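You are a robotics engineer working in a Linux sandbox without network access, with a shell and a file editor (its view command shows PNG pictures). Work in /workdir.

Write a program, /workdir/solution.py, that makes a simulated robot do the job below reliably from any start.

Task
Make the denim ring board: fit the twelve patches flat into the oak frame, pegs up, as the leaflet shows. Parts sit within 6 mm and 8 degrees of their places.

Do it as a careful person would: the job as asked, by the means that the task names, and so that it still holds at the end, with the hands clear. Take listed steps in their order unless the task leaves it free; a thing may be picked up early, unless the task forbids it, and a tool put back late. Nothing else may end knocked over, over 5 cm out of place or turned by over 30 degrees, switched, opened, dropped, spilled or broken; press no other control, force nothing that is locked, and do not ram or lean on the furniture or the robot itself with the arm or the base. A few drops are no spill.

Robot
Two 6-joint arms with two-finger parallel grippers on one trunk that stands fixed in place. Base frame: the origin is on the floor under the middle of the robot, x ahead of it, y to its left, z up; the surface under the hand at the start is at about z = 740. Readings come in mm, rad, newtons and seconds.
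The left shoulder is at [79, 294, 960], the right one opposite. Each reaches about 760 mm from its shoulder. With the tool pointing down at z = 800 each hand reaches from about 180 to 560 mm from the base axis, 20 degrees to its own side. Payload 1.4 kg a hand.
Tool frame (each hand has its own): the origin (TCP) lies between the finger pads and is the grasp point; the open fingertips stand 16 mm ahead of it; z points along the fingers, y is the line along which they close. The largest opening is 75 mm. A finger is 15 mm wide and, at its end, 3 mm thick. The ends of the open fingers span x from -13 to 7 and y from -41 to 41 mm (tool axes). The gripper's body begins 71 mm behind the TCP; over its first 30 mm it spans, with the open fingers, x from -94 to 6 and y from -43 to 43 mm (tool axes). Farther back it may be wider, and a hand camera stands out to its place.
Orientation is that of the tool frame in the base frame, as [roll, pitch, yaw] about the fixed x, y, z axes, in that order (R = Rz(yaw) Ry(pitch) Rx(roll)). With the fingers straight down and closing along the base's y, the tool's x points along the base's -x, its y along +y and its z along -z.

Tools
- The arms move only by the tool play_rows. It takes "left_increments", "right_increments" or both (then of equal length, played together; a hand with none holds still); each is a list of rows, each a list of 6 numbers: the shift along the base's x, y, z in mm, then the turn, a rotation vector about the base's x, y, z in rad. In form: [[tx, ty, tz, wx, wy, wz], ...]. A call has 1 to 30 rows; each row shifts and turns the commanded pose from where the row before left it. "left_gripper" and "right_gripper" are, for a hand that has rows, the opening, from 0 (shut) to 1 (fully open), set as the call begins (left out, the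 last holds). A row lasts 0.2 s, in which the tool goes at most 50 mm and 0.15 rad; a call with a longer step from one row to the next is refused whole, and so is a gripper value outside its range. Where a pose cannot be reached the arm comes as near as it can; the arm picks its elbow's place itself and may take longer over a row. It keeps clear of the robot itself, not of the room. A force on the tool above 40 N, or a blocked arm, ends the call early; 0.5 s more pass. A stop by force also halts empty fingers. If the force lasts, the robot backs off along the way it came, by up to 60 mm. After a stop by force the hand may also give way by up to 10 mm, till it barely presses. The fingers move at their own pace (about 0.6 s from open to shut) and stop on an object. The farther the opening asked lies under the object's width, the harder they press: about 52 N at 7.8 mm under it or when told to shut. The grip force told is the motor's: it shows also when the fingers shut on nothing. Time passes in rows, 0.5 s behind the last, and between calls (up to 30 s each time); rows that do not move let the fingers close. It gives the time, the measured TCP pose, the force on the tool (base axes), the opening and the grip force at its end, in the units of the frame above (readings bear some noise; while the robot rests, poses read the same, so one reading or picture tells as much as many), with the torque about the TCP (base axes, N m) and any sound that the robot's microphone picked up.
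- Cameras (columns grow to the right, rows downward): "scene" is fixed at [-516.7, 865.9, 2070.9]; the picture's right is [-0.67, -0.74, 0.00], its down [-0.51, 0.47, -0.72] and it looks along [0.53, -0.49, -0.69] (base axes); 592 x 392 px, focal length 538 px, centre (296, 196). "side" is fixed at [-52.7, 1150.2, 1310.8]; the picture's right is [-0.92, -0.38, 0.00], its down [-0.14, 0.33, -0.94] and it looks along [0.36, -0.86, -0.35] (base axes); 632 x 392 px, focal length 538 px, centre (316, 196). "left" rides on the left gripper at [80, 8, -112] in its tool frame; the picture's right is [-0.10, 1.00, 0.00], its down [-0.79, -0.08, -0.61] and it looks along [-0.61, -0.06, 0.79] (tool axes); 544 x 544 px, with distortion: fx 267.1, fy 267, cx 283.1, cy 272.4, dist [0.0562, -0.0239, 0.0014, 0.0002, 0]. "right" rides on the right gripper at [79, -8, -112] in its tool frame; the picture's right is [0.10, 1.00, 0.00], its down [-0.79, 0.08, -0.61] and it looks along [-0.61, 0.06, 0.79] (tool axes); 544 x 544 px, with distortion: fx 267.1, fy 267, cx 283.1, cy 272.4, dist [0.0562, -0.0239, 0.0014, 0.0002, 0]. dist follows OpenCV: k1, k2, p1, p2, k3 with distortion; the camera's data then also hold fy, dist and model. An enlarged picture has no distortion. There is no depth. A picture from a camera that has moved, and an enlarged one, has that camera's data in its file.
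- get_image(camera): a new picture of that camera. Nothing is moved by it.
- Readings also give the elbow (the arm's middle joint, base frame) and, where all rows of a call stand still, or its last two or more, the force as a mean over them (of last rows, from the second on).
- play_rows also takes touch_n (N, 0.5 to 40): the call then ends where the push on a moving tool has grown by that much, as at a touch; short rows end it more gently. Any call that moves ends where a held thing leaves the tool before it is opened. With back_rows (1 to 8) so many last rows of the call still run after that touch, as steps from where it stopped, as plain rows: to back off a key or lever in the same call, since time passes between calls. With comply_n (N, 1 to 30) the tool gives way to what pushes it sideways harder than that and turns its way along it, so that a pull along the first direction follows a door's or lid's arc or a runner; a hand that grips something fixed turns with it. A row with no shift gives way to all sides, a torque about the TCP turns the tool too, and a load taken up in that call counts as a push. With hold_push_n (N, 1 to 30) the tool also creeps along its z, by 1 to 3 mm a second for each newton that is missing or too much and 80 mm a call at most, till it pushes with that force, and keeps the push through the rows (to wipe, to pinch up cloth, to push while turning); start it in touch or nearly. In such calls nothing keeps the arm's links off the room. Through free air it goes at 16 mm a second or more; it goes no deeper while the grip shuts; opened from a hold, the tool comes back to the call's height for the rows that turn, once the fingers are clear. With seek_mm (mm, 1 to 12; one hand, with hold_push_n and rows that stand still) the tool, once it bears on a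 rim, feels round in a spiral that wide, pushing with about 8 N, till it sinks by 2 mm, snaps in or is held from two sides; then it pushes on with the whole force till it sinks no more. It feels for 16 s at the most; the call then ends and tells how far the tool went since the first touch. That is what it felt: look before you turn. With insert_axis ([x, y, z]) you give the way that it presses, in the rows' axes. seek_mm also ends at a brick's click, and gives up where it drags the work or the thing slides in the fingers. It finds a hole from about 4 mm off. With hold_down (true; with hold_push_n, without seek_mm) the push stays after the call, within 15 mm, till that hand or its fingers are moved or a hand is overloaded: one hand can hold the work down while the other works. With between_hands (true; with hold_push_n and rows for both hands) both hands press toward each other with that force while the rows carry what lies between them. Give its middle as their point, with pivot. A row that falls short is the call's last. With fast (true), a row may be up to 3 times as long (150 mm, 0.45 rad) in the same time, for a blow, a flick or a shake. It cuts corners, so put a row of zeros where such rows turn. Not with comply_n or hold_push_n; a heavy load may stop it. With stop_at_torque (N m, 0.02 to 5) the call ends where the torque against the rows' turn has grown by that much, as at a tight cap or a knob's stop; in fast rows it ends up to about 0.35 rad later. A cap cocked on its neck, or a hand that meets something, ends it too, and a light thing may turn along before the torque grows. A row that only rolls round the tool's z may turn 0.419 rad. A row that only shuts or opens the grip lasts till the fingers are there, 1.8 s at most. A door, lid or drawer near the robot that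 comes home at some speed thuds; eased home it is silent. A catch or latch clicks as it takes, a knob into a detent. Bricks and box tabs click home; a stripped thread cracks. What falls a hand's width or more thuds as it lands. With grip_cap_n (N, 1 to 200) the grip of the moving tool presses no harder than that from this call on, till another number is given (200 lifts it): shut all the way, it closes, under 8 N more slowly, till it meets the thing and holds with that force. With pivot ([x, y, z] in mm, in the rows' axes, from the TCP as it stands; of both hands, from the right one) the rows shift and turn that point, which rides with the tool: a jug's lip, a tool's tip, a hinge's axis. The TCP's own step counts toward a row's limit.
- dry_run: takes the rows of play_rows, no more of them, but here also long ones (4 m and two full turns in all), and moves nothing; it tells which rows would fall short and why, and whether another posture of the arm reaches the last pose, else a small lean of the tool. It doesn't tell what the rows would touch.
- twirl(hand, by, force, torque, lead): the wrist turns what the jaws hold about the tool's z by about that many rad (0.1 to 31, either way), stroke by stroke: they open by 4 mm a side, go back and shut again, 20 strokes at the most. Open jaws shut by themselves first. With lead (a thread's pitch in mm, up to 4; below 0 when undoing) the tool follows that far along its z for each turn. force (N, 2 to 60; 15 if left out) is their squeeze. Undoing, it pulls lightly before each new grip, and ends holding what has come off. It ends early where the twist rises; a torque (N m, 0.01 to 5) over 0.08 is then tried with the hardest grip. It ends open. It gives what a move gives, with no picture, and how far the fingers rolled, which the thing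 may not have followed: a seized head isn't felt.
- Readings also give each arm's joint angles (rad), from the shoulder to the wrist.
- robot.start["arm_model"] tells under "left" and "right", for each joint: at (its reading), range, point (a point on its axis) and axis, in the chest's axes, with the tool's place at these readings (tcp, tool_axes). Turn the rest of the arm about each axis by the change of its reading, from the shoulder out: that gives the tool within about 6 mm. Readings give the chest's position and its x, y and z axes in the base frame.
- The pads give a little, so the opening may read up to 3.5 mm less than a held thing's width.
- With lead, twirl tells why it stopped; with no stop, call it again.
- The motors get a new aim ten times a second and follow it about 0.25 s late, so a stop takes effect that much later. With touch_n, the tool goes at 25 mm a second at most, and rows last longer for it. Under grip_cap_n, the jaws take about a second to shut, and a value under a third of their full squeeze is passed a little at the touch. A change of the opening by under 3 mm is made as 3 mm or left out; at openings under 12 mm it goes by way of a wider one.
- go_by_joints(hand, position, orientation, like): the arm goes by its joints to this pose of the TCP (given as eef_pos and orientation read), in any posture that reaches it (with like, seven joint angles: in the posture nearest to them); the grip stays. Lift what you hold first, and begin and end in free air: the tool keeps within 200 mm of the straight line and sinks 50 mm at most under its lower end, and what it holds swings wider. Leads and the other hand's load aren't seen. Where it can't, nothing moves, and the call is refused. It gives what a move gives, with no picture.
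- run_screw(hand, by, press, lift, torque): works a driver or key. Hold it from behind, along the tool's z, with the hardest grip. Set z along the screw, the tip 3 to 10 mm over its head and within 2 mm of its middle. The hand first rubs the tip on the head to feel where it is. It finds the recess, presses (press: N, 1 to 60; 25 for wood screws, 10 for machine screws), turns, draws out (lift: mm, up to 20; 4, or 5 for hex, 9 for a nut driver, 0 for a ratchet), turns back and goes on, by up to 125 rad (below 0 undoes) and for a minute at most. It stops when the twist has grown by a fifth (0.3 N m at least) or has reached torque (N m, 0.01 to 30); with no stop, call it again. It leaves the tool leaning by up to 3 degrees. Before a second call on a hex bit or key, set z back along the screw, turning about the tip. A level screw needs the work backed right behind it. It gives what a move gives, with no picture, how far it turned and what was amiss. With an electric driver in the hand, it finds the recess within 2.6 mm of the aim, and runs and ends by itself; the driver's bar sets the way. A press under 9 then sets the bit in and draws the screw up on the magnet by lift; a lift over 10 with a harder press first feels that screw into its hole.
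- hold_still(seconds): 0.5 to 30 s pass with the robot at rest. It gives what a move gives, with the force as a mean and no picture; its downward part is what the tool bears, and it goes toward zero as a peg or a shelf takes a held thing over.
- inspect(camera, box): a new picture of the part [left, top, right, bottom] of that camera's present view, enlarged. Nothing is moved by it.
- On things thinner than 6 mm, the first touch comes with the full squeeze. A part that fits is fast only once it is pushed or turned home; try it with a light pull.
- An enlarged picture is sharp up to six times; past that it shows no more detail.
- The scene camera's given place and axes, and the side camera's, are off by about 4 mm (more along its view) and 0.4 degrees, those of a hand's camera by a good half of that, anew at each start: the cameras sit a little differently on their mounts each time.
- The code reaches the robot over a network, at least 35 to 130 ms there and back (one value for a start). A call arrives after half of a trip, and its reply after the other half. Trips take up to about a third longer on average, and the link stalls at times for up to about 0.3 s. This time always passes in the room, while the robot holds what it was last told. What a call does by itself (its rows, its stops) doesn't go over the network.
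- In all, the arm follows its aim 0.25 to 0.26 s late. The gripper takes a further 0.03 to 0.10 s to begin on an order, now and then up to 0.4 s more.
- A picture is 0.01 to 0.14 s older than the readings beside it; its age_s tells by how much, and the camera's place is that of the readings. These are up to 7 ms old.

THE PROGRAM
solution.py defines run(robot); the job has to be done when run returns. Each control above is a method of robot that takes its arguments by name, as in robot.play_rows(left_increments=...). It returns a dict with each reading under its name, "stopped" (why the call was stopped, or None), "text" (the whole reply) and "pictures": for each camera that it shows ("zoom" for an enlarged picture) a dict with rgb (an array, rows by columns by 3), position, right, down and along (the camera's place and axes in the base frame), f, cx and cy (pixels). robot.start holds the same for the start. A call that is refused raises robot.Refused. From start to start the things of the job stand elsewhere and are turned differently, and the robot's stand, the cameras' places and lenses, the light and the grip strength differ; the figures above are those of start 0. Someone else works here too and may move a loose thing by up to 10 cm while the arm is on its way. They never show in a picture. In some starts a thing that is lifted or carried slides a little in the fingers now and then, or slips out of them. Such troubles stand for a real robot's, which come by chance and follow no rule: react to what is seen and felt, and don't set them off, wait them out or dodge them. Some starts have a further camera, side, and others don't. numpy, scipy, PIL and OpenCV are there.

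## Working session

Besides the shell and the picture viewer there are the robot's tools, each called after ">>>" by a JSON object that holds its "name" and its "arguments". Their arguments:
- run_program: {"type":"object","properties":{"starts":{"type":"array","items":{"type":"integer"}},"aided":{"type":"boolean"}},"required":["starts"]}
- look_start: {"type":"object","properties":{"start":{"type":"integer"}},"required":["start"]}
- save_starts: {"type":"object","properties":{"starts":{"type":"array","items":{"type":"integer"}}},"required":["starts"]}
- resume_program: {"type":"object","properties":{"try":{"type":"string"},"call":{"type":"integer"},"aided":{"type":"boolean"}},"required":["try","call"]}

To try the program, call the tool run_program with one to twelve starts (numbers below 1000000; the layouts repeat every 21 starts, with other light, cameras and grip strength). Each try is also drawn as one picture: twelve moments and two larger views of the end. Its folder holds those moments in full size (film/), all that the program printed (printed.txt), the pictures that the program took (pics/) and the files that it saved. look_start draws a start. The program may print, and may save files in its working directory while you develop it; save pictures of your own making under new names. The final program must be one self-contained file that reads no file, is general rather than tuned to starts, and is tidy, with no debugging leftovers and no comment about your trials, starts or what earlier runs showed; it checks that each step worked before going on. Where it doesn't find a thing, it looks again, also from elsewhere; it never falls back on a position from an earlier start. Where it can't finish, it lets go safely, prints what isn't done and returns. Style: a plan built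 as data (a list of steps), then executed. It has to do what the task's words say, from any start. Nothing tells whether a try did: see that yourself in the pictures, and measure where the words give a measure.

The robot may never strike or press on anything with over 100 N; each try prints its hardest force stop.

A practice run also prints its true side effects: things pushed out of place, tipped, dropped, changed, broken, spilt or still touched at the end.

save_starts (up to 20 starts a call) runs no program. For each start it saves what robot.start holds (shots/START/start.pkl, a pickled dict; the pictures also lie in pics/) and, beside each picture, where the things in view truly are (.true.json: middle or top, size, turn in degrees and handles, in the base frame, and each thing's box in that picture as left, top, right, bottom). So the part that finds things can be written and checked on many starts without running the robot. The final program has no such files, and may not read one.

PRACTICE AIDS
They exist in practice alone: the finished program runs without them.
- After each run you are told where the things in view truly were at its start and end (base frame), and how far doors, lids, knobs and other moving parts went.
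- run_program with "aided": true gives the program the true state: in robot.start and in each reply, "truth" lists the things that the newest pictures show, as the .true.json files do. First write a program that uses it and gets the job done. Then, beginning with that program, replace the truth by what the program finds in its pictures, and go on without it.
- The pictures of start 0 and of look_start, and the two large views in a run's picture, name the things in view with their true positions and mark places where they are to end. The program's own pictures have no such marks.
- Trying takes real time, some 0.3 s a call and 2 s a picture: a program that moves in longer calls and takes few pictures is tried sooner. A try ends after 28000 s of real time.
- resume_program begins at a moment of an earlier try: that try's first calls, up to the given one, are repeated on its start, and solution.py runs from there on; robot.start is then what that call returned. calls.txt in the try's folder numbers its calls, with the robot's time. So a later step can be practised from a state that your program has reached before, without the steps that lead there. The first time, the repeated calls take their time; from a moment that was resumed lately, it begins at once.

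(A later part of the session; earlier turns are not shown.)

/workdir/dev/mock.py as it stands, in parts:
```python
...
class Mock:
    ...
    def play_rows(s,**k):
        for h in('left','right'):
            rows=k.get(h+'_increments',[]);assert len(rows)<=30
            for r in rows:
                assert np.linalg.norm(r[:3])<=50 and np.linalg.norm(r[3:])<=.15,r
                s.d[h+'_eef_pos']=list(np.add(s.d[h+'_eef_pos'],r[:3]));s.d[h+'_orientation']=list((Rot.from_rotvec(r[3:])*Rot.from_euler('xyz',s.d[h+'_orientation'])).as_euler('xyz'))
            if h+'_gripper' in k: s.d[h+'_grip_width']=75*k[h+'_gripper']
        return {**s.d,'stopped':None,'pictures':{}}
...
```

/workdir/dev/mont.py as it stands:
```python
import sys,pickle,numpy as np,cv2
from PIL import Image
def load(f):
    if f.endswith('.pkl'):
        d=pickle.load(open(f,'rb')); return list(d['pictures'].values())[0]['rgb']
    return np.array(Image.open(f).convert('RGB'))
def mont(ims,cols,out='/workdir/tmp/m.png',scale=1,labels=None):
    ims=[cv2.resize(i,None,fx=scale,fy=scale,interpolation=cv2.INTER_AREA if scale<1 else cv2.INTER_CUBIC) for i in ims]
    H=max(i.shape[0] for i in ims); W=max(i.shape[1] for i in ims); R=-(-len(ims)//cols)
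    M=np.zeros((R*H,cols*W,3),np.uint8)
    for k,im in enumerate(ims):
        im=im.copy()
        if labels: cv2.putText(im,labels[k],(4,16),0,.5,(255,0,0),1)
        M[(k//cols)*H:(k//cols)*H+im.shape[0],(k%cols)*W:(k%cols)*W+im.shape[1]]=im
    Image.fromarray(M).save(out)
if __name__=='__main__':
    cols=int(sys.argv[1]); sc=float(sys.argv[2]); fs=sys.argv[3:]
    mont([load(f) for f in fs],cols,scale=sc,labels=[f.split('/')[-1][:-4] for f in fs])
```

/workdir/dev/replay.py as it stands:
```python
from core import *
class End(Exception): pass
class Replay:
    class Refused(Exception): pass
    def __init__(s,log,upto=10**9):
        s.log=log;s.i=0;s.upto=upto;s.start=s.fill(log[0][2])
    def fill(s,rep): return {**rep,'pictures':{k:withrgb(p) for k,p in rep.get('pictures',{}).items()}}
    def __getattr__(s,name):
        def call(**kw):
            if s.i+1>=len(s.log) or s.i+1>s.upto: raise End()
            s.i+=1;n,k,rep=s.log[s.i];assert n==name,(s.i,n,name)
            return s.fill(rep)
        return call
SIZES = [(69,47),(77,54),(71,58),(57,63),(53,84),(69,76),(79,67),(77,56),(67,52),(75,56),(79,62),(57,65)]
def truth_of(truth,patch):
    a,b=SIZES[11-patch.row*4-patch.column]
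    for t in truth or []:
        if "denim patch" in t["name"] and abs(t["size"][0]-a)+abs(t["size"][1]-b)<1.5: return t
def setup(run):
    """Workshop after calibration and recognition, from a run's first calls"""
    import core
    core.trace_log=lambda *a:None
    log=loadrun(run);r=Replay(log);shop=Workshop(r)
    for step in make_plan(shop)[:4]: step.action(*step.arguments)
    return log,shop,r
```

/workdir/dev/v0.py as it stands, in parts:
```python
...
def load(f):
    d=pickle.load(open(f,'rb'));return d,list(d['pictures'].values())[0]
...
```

```bash
cd /workdir/dev && cat src/30_vision.py src/32_find.py
```

```text
# ---------------------------------------------------------------- seeing

FINGER = [(4, -1, 17), (4, 4, 17), (-9, -1, 17), (-9, 4, 17), (7, -1, 0), (7, 8, 0),
          (0, -1, -64), (0, 29, -64), (-65, -1, -64), (-65, 29, -64)]
SPACING = 2.0
TABLE_COLOUR = (0.24, 0.7)
FINGERTIP = (5.1, 2.0, 14.6)
PALM = list(itertools.product((-94, 0), (-52, 52), (-64, -95)))

Edges = namedtuple("Edges", "points along side stitched")
Fit = namedtuple("Fit", "pose cov share count")


def camera_pose(picture):
    axes = np.array([picture["right"], picture["down"], picture["along"]]).T
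    return pose(picture["position"], Rotation.from_matrix(axes).as_matrix())


def hue_and_tint(colours):
    """How red rather than yellow these colours are, and how warm."""
    r, g, b = np.moveaxis(colours + 4, -1, 0)
    return (r - g) / np.maximum(r - b, 1), np.log(r / b)


class View:
    """A hand camera's picture, with the readings that go with it."""

    def __init__(self, picture, hand, tool, opening, zoom=1.0, table_colour=None):
        self.hand, self.tool, self.opening, self.zoom = hand, tool, opening, zoom
        self.rgb = picture["rgb"].astype(np.float32)
        self.lens = np.array([[picture["f"], 0, picture["cx"] - 0.5],
                              [0, picture.get("fy", picture["f"]), picture["cy"] - 0.5], [0, 0, 1]])
        self.dist = np.array(picture.get("dist", np.zeros(5)), float)
        self.read = camera_pose(picture)
        self.blind = np.zeros(self.rgb.shape[:2], np.uint8)
        to_camera = inverse(self.read) @ tool
        for side in (1, -1):
            self.hide(self.blind, apply(to_camera, (np.array(FINGER) + [0, opening / 2, 0]) * [1, side, 1]), 5)
        self.hide(self.blind, apply(to_camera, PALM), 5)
        hue, tint = hue_and_tint(cv2.blur(self.rgb, (3, 3))[::3, ::3])
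        (self.table_hue, self.table_tint), scope = (TABLE_COLOUR, 2.5) if table_colour is None else (table_colour, 1)
        yellow = (self.blind[::3, ::3] == 0) & (np.hypot((hue - self.table_hue) / 0.06, (tint - self.table_tint) / 0.18) < scope)
        if yellow.sum() > 800:
            self.table_hue, self.table_tint = np.median([hue[yellow], tint[yellow]], 1)

    def oak(self, colours):
        """From 0 to 1, how much these colours look like oak."""
        hue, tint = hue_and_tint(colours)
        return np.clip((hue - self.table_hue - 0.04) / 0.1, 0, 1) * np.clip((tint - self.table_tint + 0.42) / 0.17, 0, 1)

    def pixels(self, points):
        x, y = (points[..., k] / np.maximum(points[..., 2], 1.0) for k in (0, 1))
        k1, k2, p1, p2, k3 = self.dist
        r = np.minimum(x * x + y * y, 2.2)
        bulge = 1 + r * (k1 + r * (k2 + r * k3))
        bent = np.stack([x * bulge + 2 * p1 * x * y + p2 * (r + 2 * x * x),
                         y * bulge + p1 * (r + 2 * y * y) + 2 * p2 * x * y], -1)
        return np.clip(bent * self.lens[[0, 1], [0, 1]] + self.lens[:2, 2], -5e3, 5e3)

    def slopes(self, pixels):
        return cv2.undistortPoints(np.float64(pixels).reshape(-1, 1, 2), self.lens, self.dist)[:, 0]

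    def on_plane(self, pixels, camera, z):
        """Where these pixels lie on the level plane at height z; far off for those that miss it."""
        rays = at_height(self.slopes(pixels), 1) @ camera[:3, :3].T
        return camera[:2, 3] + rays[:, :2] * ((z - camera[2, 3]) / np.minimum(rays[:, 2], -1e-3))[:, None]

    def hide(self, mask, points, margin):
        """Mark the picture of a convex body, given in the camera's axes, in a mask."""
        points = points[points[:, 2] > 10]
        if len(points) > 2:
            hull = cv2.convexHull(np.int32(np.round(self.pixels(points))))
            cv2.fillConvexPoly(mask, hull, 1)
            cv2.polylines(mask, [hull], True, 1, round((2 * margin - 1) * self.zoom))

    def clear(self, points, mask=None, border=5):
        """Which of these points, given in the camera's axes, can be seen."""
        mask = self.blind if mask is None else mask
        u, v = np.round(self.pixels(points)).astype(int).T
        h, w = mask.shape
        inside = (points[:, 2] > 25) & (u >= border) & (v >= border) & (u < w - border) & (v < h - border)
        return inside & (mask[np.clip(v, 0, h - 1), np.clip(u, 0, w - 1)] == 0)

    def cut(self, pixels):
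        """Which of these pixels lie at the picture's border or next to the gripper."""
        mask = np.pad(self.blind[1:-1, 1:-1], 1, constant_values=1)
        return cv2.dilate(mask, np.ones((5, 5), np.uint8))[pixels[:, 1], pixels[:, 0]] > 0

    def sample(self, pixels):
        grid = np.float32(pixels).reshape(len(pixels), -1, 2)
        colours = cv2.remap(self.rgb, grid, None, cv2.INTER_LINEAR, borderMode=cv2.BORDER_REPLICATE)
        return colours.reshape(*np.shape(pixels)[:-1], 3)


def outline_edges(polygons, z, stitched):
    """Samples along the sides of level polygons.  What they bound lies to their left."""
    sides = [ends for polygon in polygons for ends in zip(polygon, np.roll(polygon, -1, 0))]
    points, along, side = zip(*[(a + s * unit(b - a), unit(b - a), number) for number, (a, b) in enumerate(sides)
                                for s in np.arange(3.5, np.linalg.norm(b - a) - 3.5, SPACING)])
    return Edges(at_height(points, z), at_height(along, 0), np.eye(len(sides))[list(side)], stitched)


def stitch_edges(patch):
    return outline_edges([grown(patch.outline, -STITCH)], THICK, True)


FRAME_EDGES = outline_edges([rectangle(FRAME_OUT), rectangle(FRAME_IN)[::-1]], RIM, False)
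FRAME_BODY = prism(rectangle(FRAME_OUT), 0, RIM)
PEG_BODY = prism(PEG_RADIUS * FAN[::9], THICK, PEG_TOP)


def border_signal(strip, pitch, view):
    """High where the rim's oak gives way to something else, or to oak in the shade."""
    smooth = gaussian_filter1d(strip, 0.8 / pitch, axis=1, mode="nearest")
    face, beyond = (np.roll(smooth, side * round(1.5 / pitch), 1) for side in (1, -1))
    slope = gaussian_filter1d(strip, 0.8 / pitch, axis=1, order=1, mode="nearest") / pitch
    slope = np.linalg.norm(slope * (1.3, 1.3, 1) - 0.5 * slope.mean(2, keepdims=True), axis=2)
    light, lighter = np.linalg.norm(face + beyond, axis=2) / 2 + 40, beyond[..., 0] > face[..., 0]
    return slope, slope / light * view.oak(face) * (1 - view.oak(beyond) * lighter)


def stitch_signal(strip, pitch, view):
    """High where a thin orange line runs with like cloth on both sides."""
    warmth = (strip[..., 0] - strip[..., 2]) / (strip[..., 0] + strip[..., 2] + 40)
    line = gaussian_filter1d(warmth, 0.3 / pitch, axis=1, mode="nearest")
    left, right = (np.roll(line, side * round(1.4 / pitch), 1) for side in (1, -1))
    ridge = line - (left + right) / 2
    cloth = hue_and_tint(np.roll(strip, round(1.4 / pitch), 1))[1] < view.table_tint - 0.17
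    return ridge, ridge * cloth * np.exp(-((left - right) / 0.06) ** 2)


class Probes:
    """Search lines across the edges of a thing at pose T in the camera, `span` to either side.

    Distances along them are in pixels of the plain picture, also in an enlarged one.
    """

    def __init__(self, view, edges, T, span, mask):
        seen = view.clear(apply(T, edges.points), mask)
        self.view, self.points, self.side = view, edges.points[seen], edges.side[seen]
        if len(self.points) < 16:
            return
        self.centre = view.pixels(apply(T, self.points))
        along = view.pixels(apply(T, self.points + SPACING * edges.along[seen])) - self.centre
        self.weight = np.minimum(np.linalg.norm(along, axis=1) / (4 * np.sqrt(view.zoom)), 1)
        along = unit(along)
        self.across = np.c_[-along[:, 1], along[:, 0]]
        self.pitch, length, signal = (0.25, 3, stitch_signal) if edges.stitched else (0.5, 2, border_signal)
        self.steps = np.arange(-span - 3, span + 3.1, self.pitch)
        beside = view.zoom * along[:, None] * np.arange(-length, length + 0.1, 2 * self.pitch)[:, None]
        lines = self.centre[:, None] + view.zoom * self.across[:, None] * self.steps[:, None]
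        self.signal, self.worth = signal(view.sample(lines[:, :, None] + beside[:, None]).mean(2), self.pitch, view)
        self.worth[:, abs(self.steps) > span + 0.6] = 0

    def offsets(self, T):
        """Where on its line each sample lies if the thing is at T."""
        return dot(self.view.pixels(apply(T, self.points)) - self.centre, self.across) / self.view.zoom

    def jacobian(self, T):
        pull = np.stack([self.offsets(shifted(T, 0.01 * e)) - self.offsets(T) for e in np.eye(3)], 1) / 0.01
        return np.c_[pull, np.cross(apply(T, self.points), pull)]

    def peaks(self):
        """On each line, where the worthiest peak is, and its worth."""
        before, here, after = self.signal[:, :-2], self.signal[:, 1:-1], self.signal[:, 2:]
        worth = self.worth[:, 1:-1] * ((here >= before) & (here > after))
        best = np.arange(len(here)), (worth * np.exp(-2 * (self.steps[1:-1] / self.steps[-1]) ** 2)).argmax(1)
        nearer = 0.5 * (before - after)[best] / np.minimum((before - 2 * here + after)[best], -1e-9)
        return self.steps[1:-1][best[1]] + self.pitch * np.clip(nearer, -1, 1), worth[best]

    def vote(self, T, prior, dice):
        """The pose within the prior that most lines agree on, found by ever narrower sampling."""
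        merit = np.clip(self.worth / 0.04, 0, 1) * self.weight[:, None]
        root = np.linalg.cholesky(prior)
        J, lines = self.jacobian(T) @ root / self.pitch, np.arange(len(merit))
        guesses = 1.3 * dice.normal(size=(3000, 6))
        for blur in (4, 2.5, 1.5, 1, 0.6):
            wide = gaussian_filter1d(maximum_filter1d(merit, 1 + 2 * round(blur / self.pitch / 2)), blur / self.pitch / 2)
            columns = np.clip(np.round(guesses @ J.T).astype(int) + len(self.steps) // 2, 0, len(self.steps) - 1)
            best = guesses[np.argsort(0.15 * dot(guesses, guesses) - wide[lines, columns].sum(1))[:60]]
            pairs = best[dice.integers(60, size=(3, 1200))]
            guesses = np.r_[best, pairs[0] + 0.35 * (pairs[1] - pairs[2]) + 0.02 * blur * dice.normal(size=(1200, 6))]
        return twist(root @ best[0]) @ T


def refine(view, edges, begin, expected, prior, mask=None, spans=(3, 2, 1.5)):
    """The pose in the camera at which the edges meet the picture, given a Gaussian prior on it.

    Each side as a whole may show a little off its true place.
    """
    T, stiffness, sharpness = begin, np.linalg.inv(prior), 0.4 if edges.stitched else 0.8
    for span in spans:
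        probes = Probes(view, edges, T, span, mask)
        if len(probes.points) < 16:
            return Fit(expected, prior, 0.0, 0.0)
        found, worth = probes.peaks()
        for scale in (span, span / 2, span / 4):
            miss, J = probes.offsets(T) - found, probes.jacobian(T)
            weight = probes.weight * np.clip(worth / 0.03, 0, 1) / (1 + (miss / max(scale, 0.75 * sharpness)) ** 2) ** 2
            weight /= (sharpness / 2) ** 2
            shared = probes.side.T * weight
            weighed = J.T * weight - (shared @ J).T / (shared.sum(1) + (0.35 * sharpness) ** -2) @ shared
            normal = weighed @ J + stiffness
            T = twist(-np.linalg.solve(normal, weighed @ miss + stiffness @ untwist(T @ inverse(expected)))) @ T
    count = probes.weight[(abs(probes.offsets(T) - found) < sharpness) & (worth > 0.01)].sum()
    return Fit(T, np.linalg.inv(normal), count / probes.weight.sum(), count)


def best_fit(view, edges, expected, prior, mask, span=22, tries=4):
    """Search the whole prior for the edges, anew from the best pose so far until they fit well."""
    dice, best = np.random.default_rng(0), refine(view, edges, expected, expected, prior, mask)
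    for attempt in range(tries):
        begin = best.pose if attempt % 2 else expected
        probes = Probes(view, edges, begin, span, mask)
        if best.share > 0.95 or len(probes.points) < 16:
            break
        fit = refine(view, edges, probes.vote(begin, prior, dice), expected, prior, mask)
        best = max(best, fit, key=lambda fit: fit.share * fit.count)
    return best


def materials(view):
    """Masks of the cloth, the oak and the bare table in a picture, told apart by hue."""
    hue, tint = hue_and_tint(cv2.GaussianBlur(view.rgb, (0, 0), 0.8))
    seen, warm, red = view.blind == 0, tint > view.table_tint - 0.29, hue > view.table_hue + 0.11
    return seen & ~warm, seen & warm & red, seen & warm & ~red


def blobs(mask, least):
    """Outlines of the regions of a mask that cover at least so many pixels."""
    mask = cv2.morphologyEx(np.uint8(mask), cv2.MORPH_OPEN, np.ones((3, 3), np.uint8))
    outlines = cv2.findContours(mask, cv2.RETR_EXTERNAL, cv2.CHAIN_APPROX_NONE)[0]
    return [outline[:, 0] for outline in outlines if cv2.contourArea(outline) >= least]


def camera_shift(views):
    """How far a camera sits from its given place, in the tool's axes, by where the fingertips show.

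    The views have one opening.  The fingers are what stays dark in all of them.
    """
    view, steps = views[0], np.arange(-16, 20, 0.25)
    mount = inverse(view.tool) @ view.read
    normal, pull = np.eye(3) / 100, np.zeros(3)
    for side in (1, -1):
        tip = (np.array(FINGERTIP) + (0, view.opening / 2, 0)) * (1, side, 1)
        window = view.pixels(apply(inverse(mount), tip)) + np.stack(np.meshgrid(steps, steps), -1)
        light = np.max([other.sample(window).sum(2) for other in views], 0)
        labels = cv2.connectedComponents(np.uint8(light < np.mean(np.percentile(light, (5, 70)))))[1]
        finger = window[labels == labels[-1, light[-1].argmin()]]
        end = finger[finger[:, 1] < finger[:, 1].min() + 3].mean(0)
        ray = unit(mount[:3, :3] @ [*view.slopes(end)[0], 1])
        across = np.eye(3) - np.outer(ray, ray)
        normal += across
        pull += across @ (tip - mount[:3, 3])
    return np.linalg.solve(normal, pull)


def fit_silhouette(view, outline, body, expected, prior, begin):
    """The pose in the camera at which a convex body fills an outline."""
    points = view.slopes(outline[~view.cut(outline)][::3])
    T, stiffness = begin, np.linalg.inv(prior)

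    def outside(T):
        seen = apply(T, body)
        hull = cv2.convexHull(np.float32(seen[:, :2] / np.maximum(seen[:, 2:], 20)))[:, 0]
        return ((points[:, None] - hull) * outward(hull)).sum(2).max(1) * view.lens[0, 0]

    nudges = np.diag([0.1] * 3 + [0.0005] * 3)
    for scale in (30, 20, 12, 8, 5, 3, 2, 2):
        miss = outside(T)
        J = np.stack([(outside(twist(nudge) @ T) - miss) / nudge.max() for nudge in nudges], 1)
        weight = 1 / (scale ** 2 + miss ** 2)
        pull = J.T @ (weight * miss) + stiffness @ untwist(T @ inverse(expected))
        T = twist(-np.linalg.solve(J.T @ (J * weight[:, None]) + stiffness, pull)) @ T
    return T, np.mean(abs(outside(T)) < 2)


def frame_outlines(view, camera):
    """Oak regions of about the frame's size: each one's outline and the frame's rough pose."""
    for outline in blobs(materials(view)[1], 2500):
        points = np.float32(view.on_plane(outline, camera, TABLE + 0.75 * RIM))
        middle, size, angle = cv2.minAreaRect(points)
        yaw = angle * DEG + (np.pi / 2 if size[0] < size[1] else 0)
        fullness = cv2.contourArea(points) / (4 * FRAME_OUT[0] * FRAME_OUT[1])
        if 0.6 < fullness < 1.6 and max(size) < 360 and view.cut(outline).mean() < 0.25 and middle[0] < 850:
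            # The board's y points away from the robot.
            yield outline, flat_pose(*middle, TABLE, yaw % np.pi - np.pi)


def fit_frame(view, calibration, mask=None, search=False):
    """Fit the frame in a view and, if that works, learn from it.  Gives its pose in the camera."""
    camera, prior = calibration.camera(view), calibration.doubt(view, True)
    expected = inverse(camera) @ calibration.frame
    fits = [refine(view, FRAME_EDGES, expected, expected, prior, mask, (6, 4, 2, 2)) if search
            else best_fit(view, FRAME_EDGES, expected, 3 * prior, mask)]
    for outline, rough in frame_outlines(view, camera) if search else ():
        begin, _ = fit_silhouette(view, outline, FRAME_BODY, expected, prior, inverse(camera) @ rough)
        fits.append(refine(view, FRAME_EDGES, begin, expected, prior, mask))
    fit = max(fits, key=lambda fit: fit.share * fit.count)
    trace_log("frame", fit)
    if fit.share < (0.8 if search else 0.6) or fit.count < (80 if search else 40):
        return None
    prior = prior if search else 3 * prior
    calibration.learn(view, fit.pose, np.linalg.inv(np.linalg.inv(fit.cov) - 0.999 * np.linalg.inv(prior)))
    return fit


# Each cloth's brightness and blueness beside the table's, as logarithms.
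CLOTHS = {"cream": (0.18, 0.53), "grey": (-0.42, 0.71), "pale": (-0.03, 0.99), "dark": (-0.83, 1.2)}

Blob = namedtuple("Blob", "middle breadth colour grain")


def breadth(points):
    """How far a shape reaches in each direction of the fan, from its own middle; and that middle."""
    reach = (points @ FAN.T).max(0)
    middle = 2 * reach @ FAN / len(FAN)
    return reach - FAN @ middle, middle


def cloth_blobs(view, camera, calibration):
    """Patch-sized pieces of cloth that lie whole in a view, outside the frame."""
    cloth, _, table = materials(view)
    taken = np.zeros(cloth.shape, np.uint8)
    for corner in rectangle(FRAME_OUT):
        block = corner + rectangle((23, 23)) - 8 * np.sign(corner)
        view.hide(taken, apply(inverse(camera) @ calibration.frame, prism(block, 0, RIM)), 1)
    for outline in blobs(cloth & (taken == 0), 120):
        points = view.on_plane(outline, camera, calibration.table + THICK)
        reach, middle = breadth(points)
        height, distance = camera[2, 3] - calibration.table, np.linalg.norm(middle - camera[:2, 3])
        if not 24 < reach.mean() < 48 or view.cut(outline).mean() > 0.04 or height < 0.36 * distance:
            continue
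        inside = cv2.fillPoly(np.zeros_like(taken), [outline], 1)
        face = (cv2.erode(inside, np.ones((3, 3), np.uint8)) > 0) & cloth
        around = (cv2.dilate(inside, np.ones((25, 25), np.uint8)) > cv2.dilate(inside, np.ones((9, 9), np.uint8))) & table
        if face.sum() > 30 and around.sum() > 300:
            r, g, b = np.log((np.median(view.rgb[face], 0) + 4) / (np.median(view.rgb[around], 0) + 4))
            yield Blob(middle, reach, np.array([g, b - r]), (height ** 2 + distance ** 2) / height / view.lens[0, 0])


def resemblance(blob, patch, table):
    """How unlike a patch a blob is, and the patch's pose if it is that one."""
    reach, middle = breadth(patch.outline)
    miss = np.array([blob.breadth - np.roll(reach, k) for k in range(len(FAN))])
    shape = miss.var(1) + 0.3 * miss.mean(1) ** 2
    best = shape.argmin()
    colour = (((blob.colour - CLOTHS[patch.colour]) / (0.1, 0.1)) ** 2).sum()
    T = flat_pose(*blob.middle, table, ANGLES[best]) @ flat_pose(*-middle, 0)
    return shape[best] / (0.5 + (0.4 * blob.grain) ** 2) + colour, T


def spread_about(T, shift, rise, yaw, lean):
    """Covariance, in the camera's axes, of a patch at pose T that may lie off by so much."""
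    A = twist_map(T)
    return (A * np.array([shift, shift, rise, lean, lean, yaw]) ** 2) @ A.T


def fit_patch(view, patch, expected, prior, mask):
    """The patch's pose in the camera, by its stitch line, or None if that isn't there."""
    mask = mask.copy()
    view.hide(mask, apply(expected, PEG_BODY), 2)
    fit = best_fit(view, stitch_edges(patch), expected, prior, mask)
    trace_log("fit", patch, fit)
    return fit.pose if fit.share > 0.66 and fit.count > 22 else None
```

```bash
cd /workdir/dev && cat hook.py exp_far.py score.py pic.py t13.py; ls ../; ls ../*015* ../runs 2>/dev/null | head -50
```

```text
# ======== dev hook
import pickle, time, traceback
np.set_printoptions(precision=2, suppress=True, linewidth=200)
class Tap:
    def __init__(s, r):
        s.r, s.start, s.Refused, s.log = r, r.start, r.Refused, []
        s.keep("start", {}, r.start)
    def keep(s, name, kw, rep):
        d = dict(rep); d["pictures"] = {k: {a: b for a, b in p.items() if a != "rgb"} for k, p in (rep.get("pictures") or {}).items()}
        s.log.append((name, kw, d)); s.last = rep
        if "truth" in rep: s.truth = rep["truth"]
    def __getattr__(s, name):
        def call(**kw):
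            try: rep = getattr(s.r, name)(**kw)
            except s.Refused as e:
                s.log.append((name, kw, {"refused": str(e)})); raise
            s.keep(name, kw, rep)
            if rep.get("stopped"): trace_log("STOP", rep["stopped"])
            return rep
        return call
OUT = open("trace.txt", "w")
def f1(a): return "[" + " ".join("%.1f" % x for x in np.ravel(a)) + "]"
def true_pose(patch):
    SIZES = [(69,47),(77,54),(71,58),(57,63),(53,84),(69,76),(79,67),(77,56),(67,52),(75,56),(79,62),(57,65)]
    a, b = SIZES[11 - patch.row * 4 - patch.column]
    for t in getattr(TAP, "truth", None) or []:
        if "denim patch" in t["name"] and abs(t["size"][0] - a) + abs(t["size"][1] - b) < 1.5: return t
def trace_log(kind, *a):
    s = ""
    if kind == "held": return
    if kind == "fit":
        if a[1].share > .9: return
        s = "share %.2f n %d" % (a[1].share, a[1].count)
    elif kind == "frame":
        if a[0].share > .8: return
        s = "share %.2f n %d" % (a[0].share, a[0].count)
    elif kind == "held": s = "peg " + f1(apply(a[2], 28 * UP)) + " axis " + f1(a[2][:3, 2] / DEG)
    elif kind in ("sight", "seat"):
        s = "#%d " % (a[0].row * 4 + a[0].column) + f1(a[1][:3, 3] - [*a[0].home, FLOOR]) + f1(turn_vector(a[1][:3, :3]) / DEG)
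        t = true_pose(a[0])
        if t:
            fr = [x for n, k, r in TAP.log for x in r.get("truth") or [] if x["name"] == "oak frame"][0]
            q = apply(inverse(flat_pose(*fr["centre"], fr["yaw"] * DEG)), t["centre"])[:2] - a[0].home - (a[0].outline.min(0) + a[0].outline.max(0)) / 2
            s += " TRUE" + f1([*q, t["foot_top_z"][0] - 740, t["foot_top_z"][1] - 740, t["yaw"] - fr["yaw"], t["tilt"]])
    elif kind == "at peg": s = f1(offset(a[1], a[0].pose)[:3])
    elif kind == "way": s = f1(a[0]) + f1(a[1]) + f1(a[2])
    elif kind == "carry" and isinstance(a[1], Pull): s = "%s #%d PULL cost %.1f %s z %s from %s" % (a[0].colour, a[0].row * 4 + a[0].column, a[1].cost, a[1].hand, f1(a[1].tool[:3, [0, 2]].T * 10), f1([*a[0].pose[:3, 3], yaw_of(a[0].pose) / DEG]))
    elif kind == "carry": s = "%s #%d cost %.1f %s hd %.0f tilt %.0f from %s to %s" % (a[0].colour, a[0].row * 4 + a[0].column, a[1].cost, a[1].hand, a[1].heading / DEG, a[1].tilt / DEG, f1([*a[0].pose[:3, 3], yaw_of(a[0].pose) / DEG]), "frame" if a[2] else f1(a[1].goal[:2, 3]))
    else: s = " ".join(getattr(x, "name", None) or str(x) for x in a)
    print(len(TAP.log) - 1, kind, s, file=OUT, flush=True)
    if kind == "trouble": print(len(TAP.log) - 1, kind, s)
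_run = run
def run(robot):
    global TAP
    TAP = Tap(robot); t0 = time.process_time()
    try: _run(TAP)
    except Exception: traceback.print_exc()
    finally:
        pickle.dump(TAP.log, open("log.pk", "wb")); print("calls", len(TAP.log) - 1, "cpu", round(time.process_time() - t0))
_make_plan = make_plan
def make_plan(shop):
    plan = _make_plan(shop)[:4]
    def far():
        for _ in range(1):
            patch = max(shop.patches, key=lambda p: min(np.linalg.norm((p.pose[:3, 3] - a.linkage.base)[:2]) for a in shop.arms.values()))
            shop.fit(patch)
    return plan + [Step("far", far, ())]
from replay import *
import sys,collections
for run in sys.argv[1:]:
    run=run.rstrip('/').split('/')[-1]
    log=pickle.load(open('/workdir/runs/'+run+'/log.pk','rb'));P=sorted(leaflet_patches(),key=lambda p:(p.row,p.column))
    L=[l.split() for l in open(f'/workdir/runs/{run}/trace.txt')]
    cnt=collections.Counter(l[1] for l in L);print(run,dict(cnt))
    fr=[x for n,k,r in log for x in r.get("truth") or [] if x["name"]=="oak frame"]
    if not fr: continue
    F=flat_pose(*fr[0]['centre'],fr[0]['yaw']*DEG);s=''
    for p in P:
        t=[t for t in (truth_of(r.get('truth'),p) for n,k,r in log) if t][-1]
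        q=apply(inverse(F),t['centre'])[:2]-p.home-(p.outline.min(0)+p.outline.max(0))/2
        s+='(%.0f,%.0f)'%tuple(q)+('!' if np.linalg.norm(q)>5.5 or t['tilt']>2 or t['centre'][2]>768 else '')+' '
    print('  ',s)
from core import *
import sys
log=loadrun(sys.argv[1]);cols=int(sys.argv[2]);sc=float(sys.argv[3]);ims=[];lab=[]
for c in map(int,sys.argv[4:]):
    for p in log[c][2].get('pictures',{}).values(): ims.append(withrgb(p)['rgb']);lab.append(str(c))
mont(ims,cols,scale=sc,labels=lab)
from replay import *
import sys
log=pickle.load(open('/workdir/runs/'+sys.argv[1]+'/log.pk','rb'));a,b=int(sys.argv[2]),int(sys.argv[3])
cmd={h:toolT(log[0][2],h) for h in HANDS}
for i,(n,k,r) in enumerate(log):
    if n!='play_rows' or 'refused' in r: continue
    for h in HANDS:
        if h+'_increments' in k:
            before=cmd[h]
            for row in k[h+'_increments']: cmd[h]=moved(cmd[h],np.array(row))
            if a<=i<=b: print(i,h[0],len(k[h+'_increments']),'dcmd',offset(before,cmd[h])*[1,1,1,57,57,57],'lag',offset(cmd[h],toolT(r,h))*[1,1,1,57,57,57],np.array(r[h+'_contact_force']),r[h+'_grip_width'])
            if r['stopped']: cmd[h]=toolT(r,h)
__pycache__
dev
pics
runs
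shots
solution.py
start0
tmp
../runs:
002_start1
003_start1
004_start1
004_start11
004_start2
004_start9
005_start11
005_start9
006_start0
006_start10
006_start13
006_start14
006_start17
006_start2
006_start7
006_start9
007_start10
007_start13
007_start14
007_start2
007_start7
007_start9
008_start9
009_start10
010_start9
011_start9
012_start9
013_start9
014_start1
014_start10
014_start14
014_start3
015_start2
015_start7
```

```bash
cd /workdir/dev; cat ../runs/015_start2/trace.txt | tail -40; python3 t13.py 015_start2 80 100; cat ../runs/015_start7/trace.txt | tail -20; python3 t13.py 015_start7 66 80
```

```text
20 shift [0.11 0.02 1.31]
39 shift [-2.02  1.97  1.36]
54 frame share 0.00 n 0
54 frame share 0.00 n 0
54 frame share 0.00 n 0
54 frame share 0.00 n 0
73 carry cream #1 cost 2.6 right hd 20 tilt 30 from [632.1 -180.6 740.1 -110.0] to [320.0 -60.0]
79 at peg [-0.3 0.1 0.8]
87 carry pale #3 PULL cost 6.2 right z [0.8 -10.0 -0.0 8.5 0.7 -5.3] from [795.6 -238.1 740.1 95.0]
94 at peg [0.4 -0.1 0.7]
97 carry pale #3 cost 7.8 right hd 0 tilt 49 from [739.1 -247.9 740.1 95.4] to [280.0 -180.0]
99 trouble pale patch 4 of row 1 the arm was stopped on its way
102 carry pale #3 cost 7.8 right hd 0 tilt 49 from [739.1 -247.9 740.1 95.4] to [280.0 -180.0]
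104 trouble pale patch 4 of row 1 the arm was stopped on its way
107 carry pale #3 cost 7.8 right hd 0 tilt 49 from [739.1 -247.9 740.1 95.4] to [280.0 -180.0]
110 fit share 0.19 n 11
111 carry pale #3 PULL cost 6.3 right z [0.8 -10.0 -0.0 8.5 0.6 -5.3] from [804.0 -243.7 740.1 95.0]
113 trouble pale patch 4 of row 1 the arm was stopped on its way
116 carry pale #3 PULL cost 6.3 right z [0.8 -10.0 -0.0 8.5 0.6 -5.3] from [804.0 -243.7 740.1 95.0]
118 trouble pale patch 4 of row 1 the arm was stopped on its way
121 carry pale #3 PULL cost 6.3 right z [0.8 -10.0 -0.0 8.5 0.6 -5.3] from [804.0 -243.7 740.1 95.0]
123 trouble pale patch 4 of row 1 the arm was stopped on its way
126 carry pale #3 PULL cost 6.3 right z [0.8 -10.0 -0.0 8.5 0.6 -5.3] from [804.0 -243.7 740.1 95.0]
128 trouble pale patch 4 of row 1 the arm was stopped on its way
131 carry pale #3 PULL cost 6.3 right z [0.8 -10.0 -0.0 8.5 0.6 -5.3] from [804.0 -243.7 740.1 95.0]
133 trouble pale patch 4 of row 1 the arm was stopped on its way
80 r 1 dcmd [0. 0. 0. 0. 0. 0.] lag [ 0.62  1.56  2.33 -0.11 -0.3  -0.29] [-1.4  0.  -0.1] 12.4
81 r 5 dcmd [ 0.78  1.24 64.37 -0.11 -0.3  -0.29] lag [-1.86 -0.58 -9.54 -0.09  1.01  0.06] [ 9.3  1.8 -2. ] 12.4
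82 r 14 dcmd [-313.44  123.23    1.88    0.97   -0.22    8.65] lag [ 1.39  0.39 -1.92 -0.19  0.36  0.08] [ 2.3  1.5 -2.3] 12.4
83 r 6 dcmd [ -0.49   0.54 -57.06   0.    -0.     0.  ] lag [ 0.48  0.04  1.24 -0.02  0.26  0.02] [-1.8 -3.3  1.1] 12.4
84 r 3 dcmd [-0.37 -0.05 -4.22  0.01 -0.21 -0.02] lag [0.85 0.19 1.96 0.06 0.33 0.04] [ 0.9 -0.2  1. ] 12.4
85 r 1 dcmd [-0.4  -0.1  -1.41 -0.06 -0.09 -0.02] lag [1.14 0.09 2.06 0.09 0.47 0.06] [-0.1  0.1  0.6] 12.4
86 r 1 dcmd [0. 0. 0. 0. 0. 0.] lag [0.64 0.19 1.26 0.22 0.15 0.03] [0.5 0.9 1.3] 38.4
87 r 6 dcmd [ 1.18 -0.4  63.33  0.21  0.15  0.03] lag [-1.14 -1.51 -3.37 -0.18  0.22  0.09] [ 0.9 -0.2 -2.3] 38.4
88 r 20 dcmd [ 447.11 -180.99   -9.99  -53.75  -35.96   42.53] lag [-0.34 -0.02  1.83  0.37 -0.23 -0.23] [-11.5  -2.9   2.1] 0.0
89 r 2 dcmd [0. 0. 0. 0. 0. 0.] lag [-0.44  0.08  2.53  0.37 -0.23 -0.23] [-6.7 -0.6  0.5] 0.0
91 r 6 dcmd [  3.15  -4.58 -53.45  -0.01   0.01  -0.  ] lag [-0.29 -0.74  1.38  0.22  0.43 -0.31] [-10.1  -0.9   2. ] 0.0
92 r 3 dcmd [ 0.26  0.58 -4.31 -0.17 -0.35  0.25] lag [ 0.35 -0.42  3.18  0.15  0.2  -0.37] [ 5.3  0.3 -1.7] 0.0
93 r 2 dcmd [-0.51 -0.12 -2.29  0.02  0.12  0.09] lag [ 1.16 -0.3   4.97  0.15 -0.27 -0.45] [1.6 0.8 0.5] 0.0
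94 r 2 dcmd [-0.77 -0.12 -1.89  0.    0.4   0.08] lag [ 1.43 -0.48  5.16  0.13 -0.43 -0.2 ] [0.4 1.  0.5] 0.0
95 r 30 dcmd [-60.22  -4.89   6.32   0.01   0.27  -0.23] lag [ 0.74 -2.19 -2.95 -0.05 -0.04  0.06] [ 6.9  1.6 -4.6] 0.0
96 r 2 dcmd [0. 0. 8. 0. 0. 0.] lag [-0.06 -3.29 -2.95 -0.06  0.08  0.  ] [-2.3  0.   0.7] 0.0
97 r 5 dcmd [ 0.16 -3.56 59.07 -0.06  0.08  0.  ] lag [ 0.39  0.37 -2.92  0.01 -0.11  0.06] [ 3.2  0.  -1.5] 0.0
98 r 19 dcmd [ 26.17   5.99  -1.73  72.74   7.53 -56.9 ] lag [-18.29  -2.81   2.61 -32.09  10.37  31.71] [-0.5 -0.2  0.1] 38.0
99 r 8 dcmd [ 18.29   2.81  -2.61  32.09 -10.37 -31.71] lag [-37.37  -6.03   1.53 -61.92  20.64  61.75] [ 4.8  0.8 -1.6] 38.0
100 r 1 dcmd [0. 0. 0. 0. 0. 0.] lag [-38.37  -6.03  -0.77 -61.81  21.02  61.99] [ 1.   0.  -0.2] 38.0
76 at peg [1.0 -0.1 1.2]
79 carry grey #7 cost 9.4 left hd -10 tilt 52 from [741.7 189.7 739.9 99.8] to [360.0 100.0]
81 trouble grey patch 4 of row 2 the arm was stopped on its way
84 carry grey #7 cost 9.4 left hd -10 tilt 52 from [741.7 189.7 739.9 99.8] to [360.0 100.0]
86 trouble grey patch 4 of row 2 the arm was stopped on its way
89 carry grey #7 cost 9.4 left hd -10 tilt 52 from [741.7 189.7 739.9 99.8] to [360.0 100.0]
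91 trouble grey patch 4 of row 2 the arm was stopped on its way
94 carry grey #7 cost 9.4 left hd -10 tilt 52 from [741.7 189.7 739.9 99.8] to [360.0 100.0]
96 trouble grey patch 4 of row 2 the arm was stopped on its way
99 carry grey #7 cost 9.4 left hd -10 tilt 52 from [741.7 189.7 739.9 99.8] to [360.0 100.0]
101 trouble grey patch 4 of row 2 the arm was stopped on its way
104 carry grey #7 cost 9.4 left hd -10 tilt 52 from [741.7 189.7 739.9 99.8] to [360.0 100.0]
108 fit share 0.05 n 4
115 carry grey #7 PULL cost 6.8 left z [0.3 -10.0 -0.0 8.5 0.2 -5.3] from [808.5 188.7 739.9 100.0]
117 trouble grey patch 4 of row 2 the arm was stopped on its way
119 STOP stopped in row 6 (left hand): the arm was blocked; the commanded pose is now the measured one
119 carry grey #7 PULL cost 6.8 left z [0.3 -10.0 -0.0 8.5 0.2 -5.3] from [808.5 188.7 739.9 100.0]
121 trouble grey patch 4 of row 2 the arm was stopped on its way
124 carry grey #7 PULL cost 6.8 left z [0.3 -10.0 -0.0 8.5 0.2 -5.3] from [808.5 188.7 739.9 100.0]
132 at peg [0.8 0.1 1.4]
66 l 2 dcmd [0. 0. 0. 0. 0. 0.] lag [ 0.32 -0.31  2.96 -0.28  0.19 -0.13] [-2.9  5.9 -2. ] 75.0
68 l 7 dcmd [ 79.44  47.05 -41.39   1.78   4.78 -44.74] lag [-0.92 -1.06  0.75 -0.    0.03  0.03] [-7.2  7.3 -0.3] 75.0
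69 l 2 dcmd [0. 0. 0. 0. 0. 0.] lag [-0.72 -0.96  1.05  0.03 -0.08  0.19] [-2.7  2.6 -1.1] 75.0
71 l 26 dcmd [295.72 260.23 -62.79 -68.3   -2.5  105.67] lag [ 3.06 -3.2   7.35  0.12 -0.62 -0.08] [-7.8 -0.4  4.5] 0.0
72 l 2 dcmd [0. 0. 0. 0. 0. 0.] lag [ 2.86 -3.2   7.05  0.12 -0.62 -0.08] [-2.2 -0.5  1.6] 0.0
74 l 6 dcmd [  0.87   3.57 -52.83  -0.01   0.     0.  ] lag [ 0.3  -3.47  4.48  0.08 -0.05 -0.06] [ 1.  -0.6  0.7] 0.0
75 l 4 dcmd [-0.23  2.81 -6.78 -0.06  0.04  0.05] lag [ 1.63 -3.27  5.55  0.02 -0.31  0.  ] [-1.1 -0.5  1.3] 0.0
76 l 2 dcmd [-1.08  0.37 -2.24  0.03  0.22 -0.04] lag [ 2.4  -3.24  6.2   0.11 -0.58  0.03] [-8.6  1.2  2.2] 0.0
77 l 30 dcmd [-61.02  -1.35   1.79  -0.08   0.33  -0.05] lag [ 1.73 -0.39 -2.89  0.02  0.06  0.29] [ 6.4 -0.5 -4.2] 0.0
78 l 3 dcmd [ 0.  0. 12.  0.  0.  0.] lag [ 1.53 -0.69 -3.29  0.08  0.06  0.17] [ 1.1 -0.5 -1.9] 0.0
79 l 5 dcmd [ 1.61 -0.51 58.74  0.08  0.06  0.17] lag [ 0.71 -0.08 -3.83  0.06  0.17  0.01] [ 1.5 -0.3 -2.7] 0.0
80 l 18 dcmd [ 28.99   4.57   7.    71.72  -1.8  -64.74] lag [-17.78  -8.75  -1.23 -35.42  15.15  40.18] [-7.3 -0.1  2.2] 38.1
```

```bash
cd /workdir/dev && ls ../runs/006_start2 ../runs/007_start2 ../runs/015_start2 ../runs/015_start2/film; cat ../runs/007_start2/printed.txt | head -20; cat core.py replay.py; python3 - <<'E'
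import pickle,numpy as np
np.set_printoptions(precision=2,suppress=True,linewidth=200)
log=pickle.load(open('/workdir/runs/015_start2/log.pk','rb'))
for i in (88,94,95,97,98,99,100,101,102,103,104):
    r=log[i][2]; print(i,log[i][0],r.get('right_joint angles'),r.get('right_eef_pos'),r.get('stopped'))
print(log[98][2]['text']);print(log[99][2]['text'])
print(log[0][2]['arm_model']['right'])
E
```

```text
../runs/006_start2:
calls.txt
film
film.png
log.pk
pics
printed.txt
solution.py

../runs/007_start2:
calls.txt
film
film.png
log.pk
pics
printed.txt
solution.py

../runs/015_start2:
calls.txt
film
film.png
log.pk
pics
printed.txt
solution.py
trace.txt

../runs/015_start2/film:
00_0s.png
01_12s.png
02_28s.png
03_39s.png
04_50s.png
05_65s.png
06_85s.png
07_99s.png
08_111s.png
09_129s.png
10_154s.png
11_169s.png
plain mean [ 1.55  0.74  2.38  0.02 -0.39 -0.04  0.17 -0.17  2.62] 
    sd [0.7  0.85 1.63 0.09 0.15 0.07 0.6  0.44 1.84]
side mean [ 1.03  2.14  4.38 -0.1  -0.55 -0.17  0.33 -0.47  0.67] 
    sd [0.56 0.58 0.61 0.1  0.11 0.04 0.74 0.48 0.85]
slow mean [ 0.69  2.88  4.22 -0.15 -0.52 -0.28  0.45 -0.2   0.3 ] 
    sd [0.35 0.34 0.47 0.03 0.06 0.04 0.46 0.42 0.91]
calls 86 cpu 1
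import glob as _g, pickle, os
for _f in sorted(_g.glob(os.path.dirname(os.path.abspath(__file__))+'/src/*.py')): exec(compile(open(_f).read(),_f,'exec'))
from mont import mont
np.set_printoptions(precision=2,suppress=True,linewidth=200)
def toolT(b,h): return pose(b[h+'_eef_pos'],Rotation.from_euler('xyz',b[h+'_orientation']).as_matrix())
def loadview(f,h=None):
    d=pickle.load(open(f,'rb'));k,p=list(d['pictures'].items())[0];h=h or k;b=d if h+'_eef_pos' in d else d['before']
    return View(p,h,toolT(b,h),b[h+'_grip_width']),d
def startof(st): return pickle.load(open(f'/workdir/shots/{st}/start.pkl','rb'))
def overlay(view,items,sc=1,mask=None,gain=1.):
    im=np.clip(cv2.resize(view.rgb,None,fx=sc,fy=sc,interpolation=cv2.INTER_CUBIC)*gain,0,255).astype('uint8')
    for T,P,col in items:
        X=apply(T,P);ok=view.clear(X,mask)
        for u in (view.pixels(X)[ok]+.5)*sc-.5: cv2.circle(im,(int(u[0]*16),int(u[1]*16)),10,col,-1,cv2.LINE_AA,4)
    return im
from PIL import Image
def loadrun(d):
    """log entries with pictures filled in; views = [(call index, View)]"""
    d=d if d.startswith('/') else '/workdir/runs/'+d
    log=pickle.load(open(d+'/log.pk','rb'));files=[f for f in sorted(_g.glob(d+'/pics/*.png'),key=lambda f:int(f.split('/')[-1].split('_')[0])) if not f.split('/')[-1].startswith('000')]
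    k=0
    for name,kw,rep in log:
        for cam,p in rep.get('pictures',{}).items():
            if name=='start': p['file']=f'{d}/pics/000_{cam}.png'
            else: p['file']=files[k];k+=1
    return log
def withrgb(p): return {**p,'rgb':np.array(Image.open(p['file']).convert('RGB'))}
def runviews(log):
    s=log[0][2];mount={h:inverse(toolT(s,h))@camera_pose(s['pictures'][h]) for h in HANDS};last=s;out=[];C={h:[] for h in HANDS}
    for i,(name,kw,rep) in enumerate(log):
        if 'left_grip_width' in rep: last=rep
        if name in('get_image','inspect') and kw['camera'] in HANDS:
            h=kw['camera'];p=withrgb(list(rep['pictures'].values())[0])
            v=View(p,h,camera_pose(p)@inverse(mount[h]),last[h+'_grip_width'],p['f']/s['pictures'][h]['f'],np.median(C[h][:6],0) if len(C[h])>5 else None);C[h].append((v.table_hue,v.table_tint));v.call=i;v.truth=rep.get('truth');v.last=last;out.append(v)
    return out
from core import *
class End(Exception): pass
class Replay:
    class Refused(Exception): pass
    def __init__(s,log,upto=10**9):
        s.log=log;s.i=0;s.upto=upto;s.start=s.fill(log[0][2])
    def fill(s,rep): return {**rep,'pictures':{k:withrgb(p) for k,p in rep.get('pictures',{}).items()}}
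    def __getattr__(s,name):
        def call(**kw):
            if s.i+1>=len(s.log) or s.i+1>s.upto: raise End()
            s.i+=1;n,k,rep=s.log[s.i];assert n==name,(s.i,n,name)
            return s.fill(rep)
        return call
SIZES = [(69,47),(77,54),(71,58),(57,63),(53,84),(69,76),(79,67),(77,56),(67,52),(75,56),(79,62),(57,65)]
def truth_of(truth,patch):
    a,b=SIZES[11-patch.row*4-patch.column]
    for t in truth or []:
        if "denim patch" in t["name"] and abs(t["size"][0]-a)+abs(t["size"][1]-b)<1.5: return t
def setup(run):
    """Workshop after calibration and recognition, from a run's first calls"""
    import core
    core.trace_log=lambda *a:None
    log=loadrun(run);r=Replay(log);shop=Workshop(r)
    for step in make_plan(shop)[:4]: step.action(*step.arguments)
    return log,shop,r
88 play_rows [0.164, 1.236, 0.0, 0.967, -0.087, 1.665, -1.553] [763.9, -243.8, 828.1] None
94 play_rows [0.154, 1.398, 0.0, 0.881, -0.166, 1.653, -1.567] [767.8, -248.5, 769.5] None
95 play_rows [0.159, 1.161, 0.0, 1.408, -0.442, 1.656, -1.567] [706.9, -255.1, 767.7] None
97 play_rows [0.157, 0.984, 0.0, 1.449, -0.307, 1.655, -1.567] [706.7, -256.1, 834.8] None
98 play_rows [0.147, 1.388, 0.0, 0.293, 0.77, 1.696, -0.71] [714.2, -253.3, 838.6] None
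99 play_rows [0.141, 1.381, 0.0, 0.314, 0.756, 1.689, -0.665] [713.4, -253.7, 834.9] None
100 play_rows [0.143, 1.382, 0.0, 0.319, 0.756, 1.691, -0.665] [712.4, -253.7, 832.6] None
101 play_rows [0.141, 1.342, 0.0, 0.361, 0.756, 1.689, -0.665] [709.8, -254.4, 842.2] None
102 play_rows [0.141, 1.333, 0.0, 0.34, 0.785, 1.689, -0.665] [708.6, -254.8, 852.2] None
103 play_rows [0.134, 1.344, 0.0, 0.304, 0.796, 1.676, -0.576] [709.8, -253.9, 854.8] None
104 play_rows [0.124, 1.346, 0.0, 0.309, 0.766, 1.66, -0.443] [713.1, -252.7, 853.3] None
t: 128.6
left_eef_pos: [276.8, 422.8, 997.4]
left_orientation: [-3.126, 0.007, -2.68]
left_contact_force: [-1.5, -1.4, -2.1]
left_ft_torque: [0.05, -0.03, 0.03]
left_grip_width: 0.0
left_gripper_force: 41.1
left_joint angles: [-0.517, 0.075, 0.0, 1.677, 1.384, 1.555, -0.056]
left_elbow: [94.1, 320.1, 1222.8]
right_eef_pos: [714.2, -253.3, 838.6]
right_orientation: [-2.573, 0.434, -2.201]
right_contact_force: [-0.5, -0.2, 0.1]
right_ft_torque: [-0.03, 0.0, 0.0]
right_grip_width: 38.0
right_gripper_force: 0.0
right_joint angles: [0.147, 1.388, 0.0, 0.293, 0.77, 1.696, -0.71]
right_elbow: [337.0, -258.8, 1007.9]
right hand out of reach, approached as far as the arm can: row 12 (row 12: the arm is stretched; short by 3.0 mm and 0.087 rad)
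right joints allow a turn about the tool's z of: [0.0, -0.175]
chest position: [0.1, -0.1, 960.2]
chest axes: [[1.0, 0.0, 0.0], [0.0, 1.0, 0.0], [0.0, 0.0, 1.0]]
t: 129.3
left_eef_pos: [276.8, 422.7, 997.4]
left_orientation: [-3.126, 0.007, -2.68]
left_contact_force: [-2.8, -1.9, -0.4]
left_ft_torque: [0.03, -0.03, 0.06]
left_grip_width: 0.0
left_gripper_force: 41.7
left_joint angles: [-0.517, 0.075, 0.0, 1.677, 1.384, 1.555, -0.056]
left_elbow: [94.1, 320.1, 1222.8]
right_eef_pos: [713.4, -253.7, 834.9]
right_orientation: [-2.595, 0.461, -2.246]
right_contact_force: [4.8, 0.8, -1.6]
right_ft_torque: [-0.08, 0.1, -0.04]
right_grip_width: 38.0
right_gripper_force: 0.1
right_joint angles: [0.141, 1.381, 0.0, 0.314, 0.756, 1.689, -0.665]
right_elbow: [335.9, -260.1, 1009.8]
right hand out of reach, approached as far as the arm can: row 1 (row 1: the arm is stretched; short by 3.0 mm and 0.052 rad)
right joints allow a turn about the tool's z of: [0.0, -0.175]
chest position: [0.1, -0.1, 960.2]
chest axes: [[1.0, 0.0, 0.0], [0.0, 1.0, 0.0], [0.0, 0.0, 1.0]]
{'at': [0.84614, 0.4489, 0.0, 1.36973, 1.32156, 1.56521, 0.84142], 'range': [[-2.58309, 3.01942], [-1.53589, 2.05949], [0.0, 0.0], [0.03491, 3.05433], [-1.53589, 1.53589], [0.03491, 3.10669], [-2.05949, 2.05949]], 'point': [[60.0, -300.0, -40.9], [73.2, -285.0, 0.0], [73.2, -285.0, 0.0], [149.2, -199.2, 237.8], [316.4, -10.4, 235.9], [342.7, 19.2, 161.9], [316.4, -10.2, 126.6]], 'axis': [[0.0, 0.0, 1.0], [-0.7487, 0.6629, 0.0], [0.0, 0.0, 0.0], [-0.7487, 0.6629, 0.0], [-0.7487, 0.6629, 0.0], [-0.6629, -0.7487, -0.0012], [-0.0034, 0.0047, -1.0]], 'slides': [False, False, False, False, False, False, False], 'tcp': [271.9, -9.8, -4.3], 'tool_axes': [[-1.0, -0.0046, 0.0034], [-0.0046, 1.0, 0.0047], [-0.0034, 0.0047, -1.0]]}
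```

```bash
cd /workdir/dev && sed -n 85,100p ../runs/015_start2/calls.txt | cut -c1-150; cat > ../solution.py <<'E'
import numpy as np
def run(robot):
    def go(d, n):
        r = robot.play_rows(right_increments=[[d[0]/n, d[1]/n, d[2]/n, 0, 0, 0]]*n + [[0]*6]*3)
        print(d, r["right_eef_pos"], r["right_contact_force"], r["stopped"])
    def see():
        r = robot.inspect(camera="right", box=[180, 200, 400, 420])
        for t in r.get("truth", []):
            if t["centre"][0] > 700 and "patch" in t["name"]: print("   ", t["centre"], t["yaw"], t["tilt"])
    see()
    go((0, 0, -15), 5); see()
    go((0, 0, -15), 5); see()
    go((-20, 0, 0), 5); see()
    go((0, 0, -25), 5); see()
    go((-20, 0, 0), 5); see()
    go((-20, 0, 0), 5); see()
    robot.inspect(camera="scene", box=[330, 60, 450, 140])
E
```

```text
85 102.6 s play_rows
86 103.6 s play_rows
87 105.3 s play_rows
88 110.3 s play_rows
89 111.2 s play_rows
90 111.3 s inspect
91 113.1 s play_rows
92 114.3 s play_rows
93 115.2 s play_rows
94 116.2 s play_rows
95 122.8 s play_rows
96 123.7 s play_rows
97 125.3 s play_rows
98 128.6 s play_rows
99 129.3 s play_rows
100 130.1 s play_rows
```

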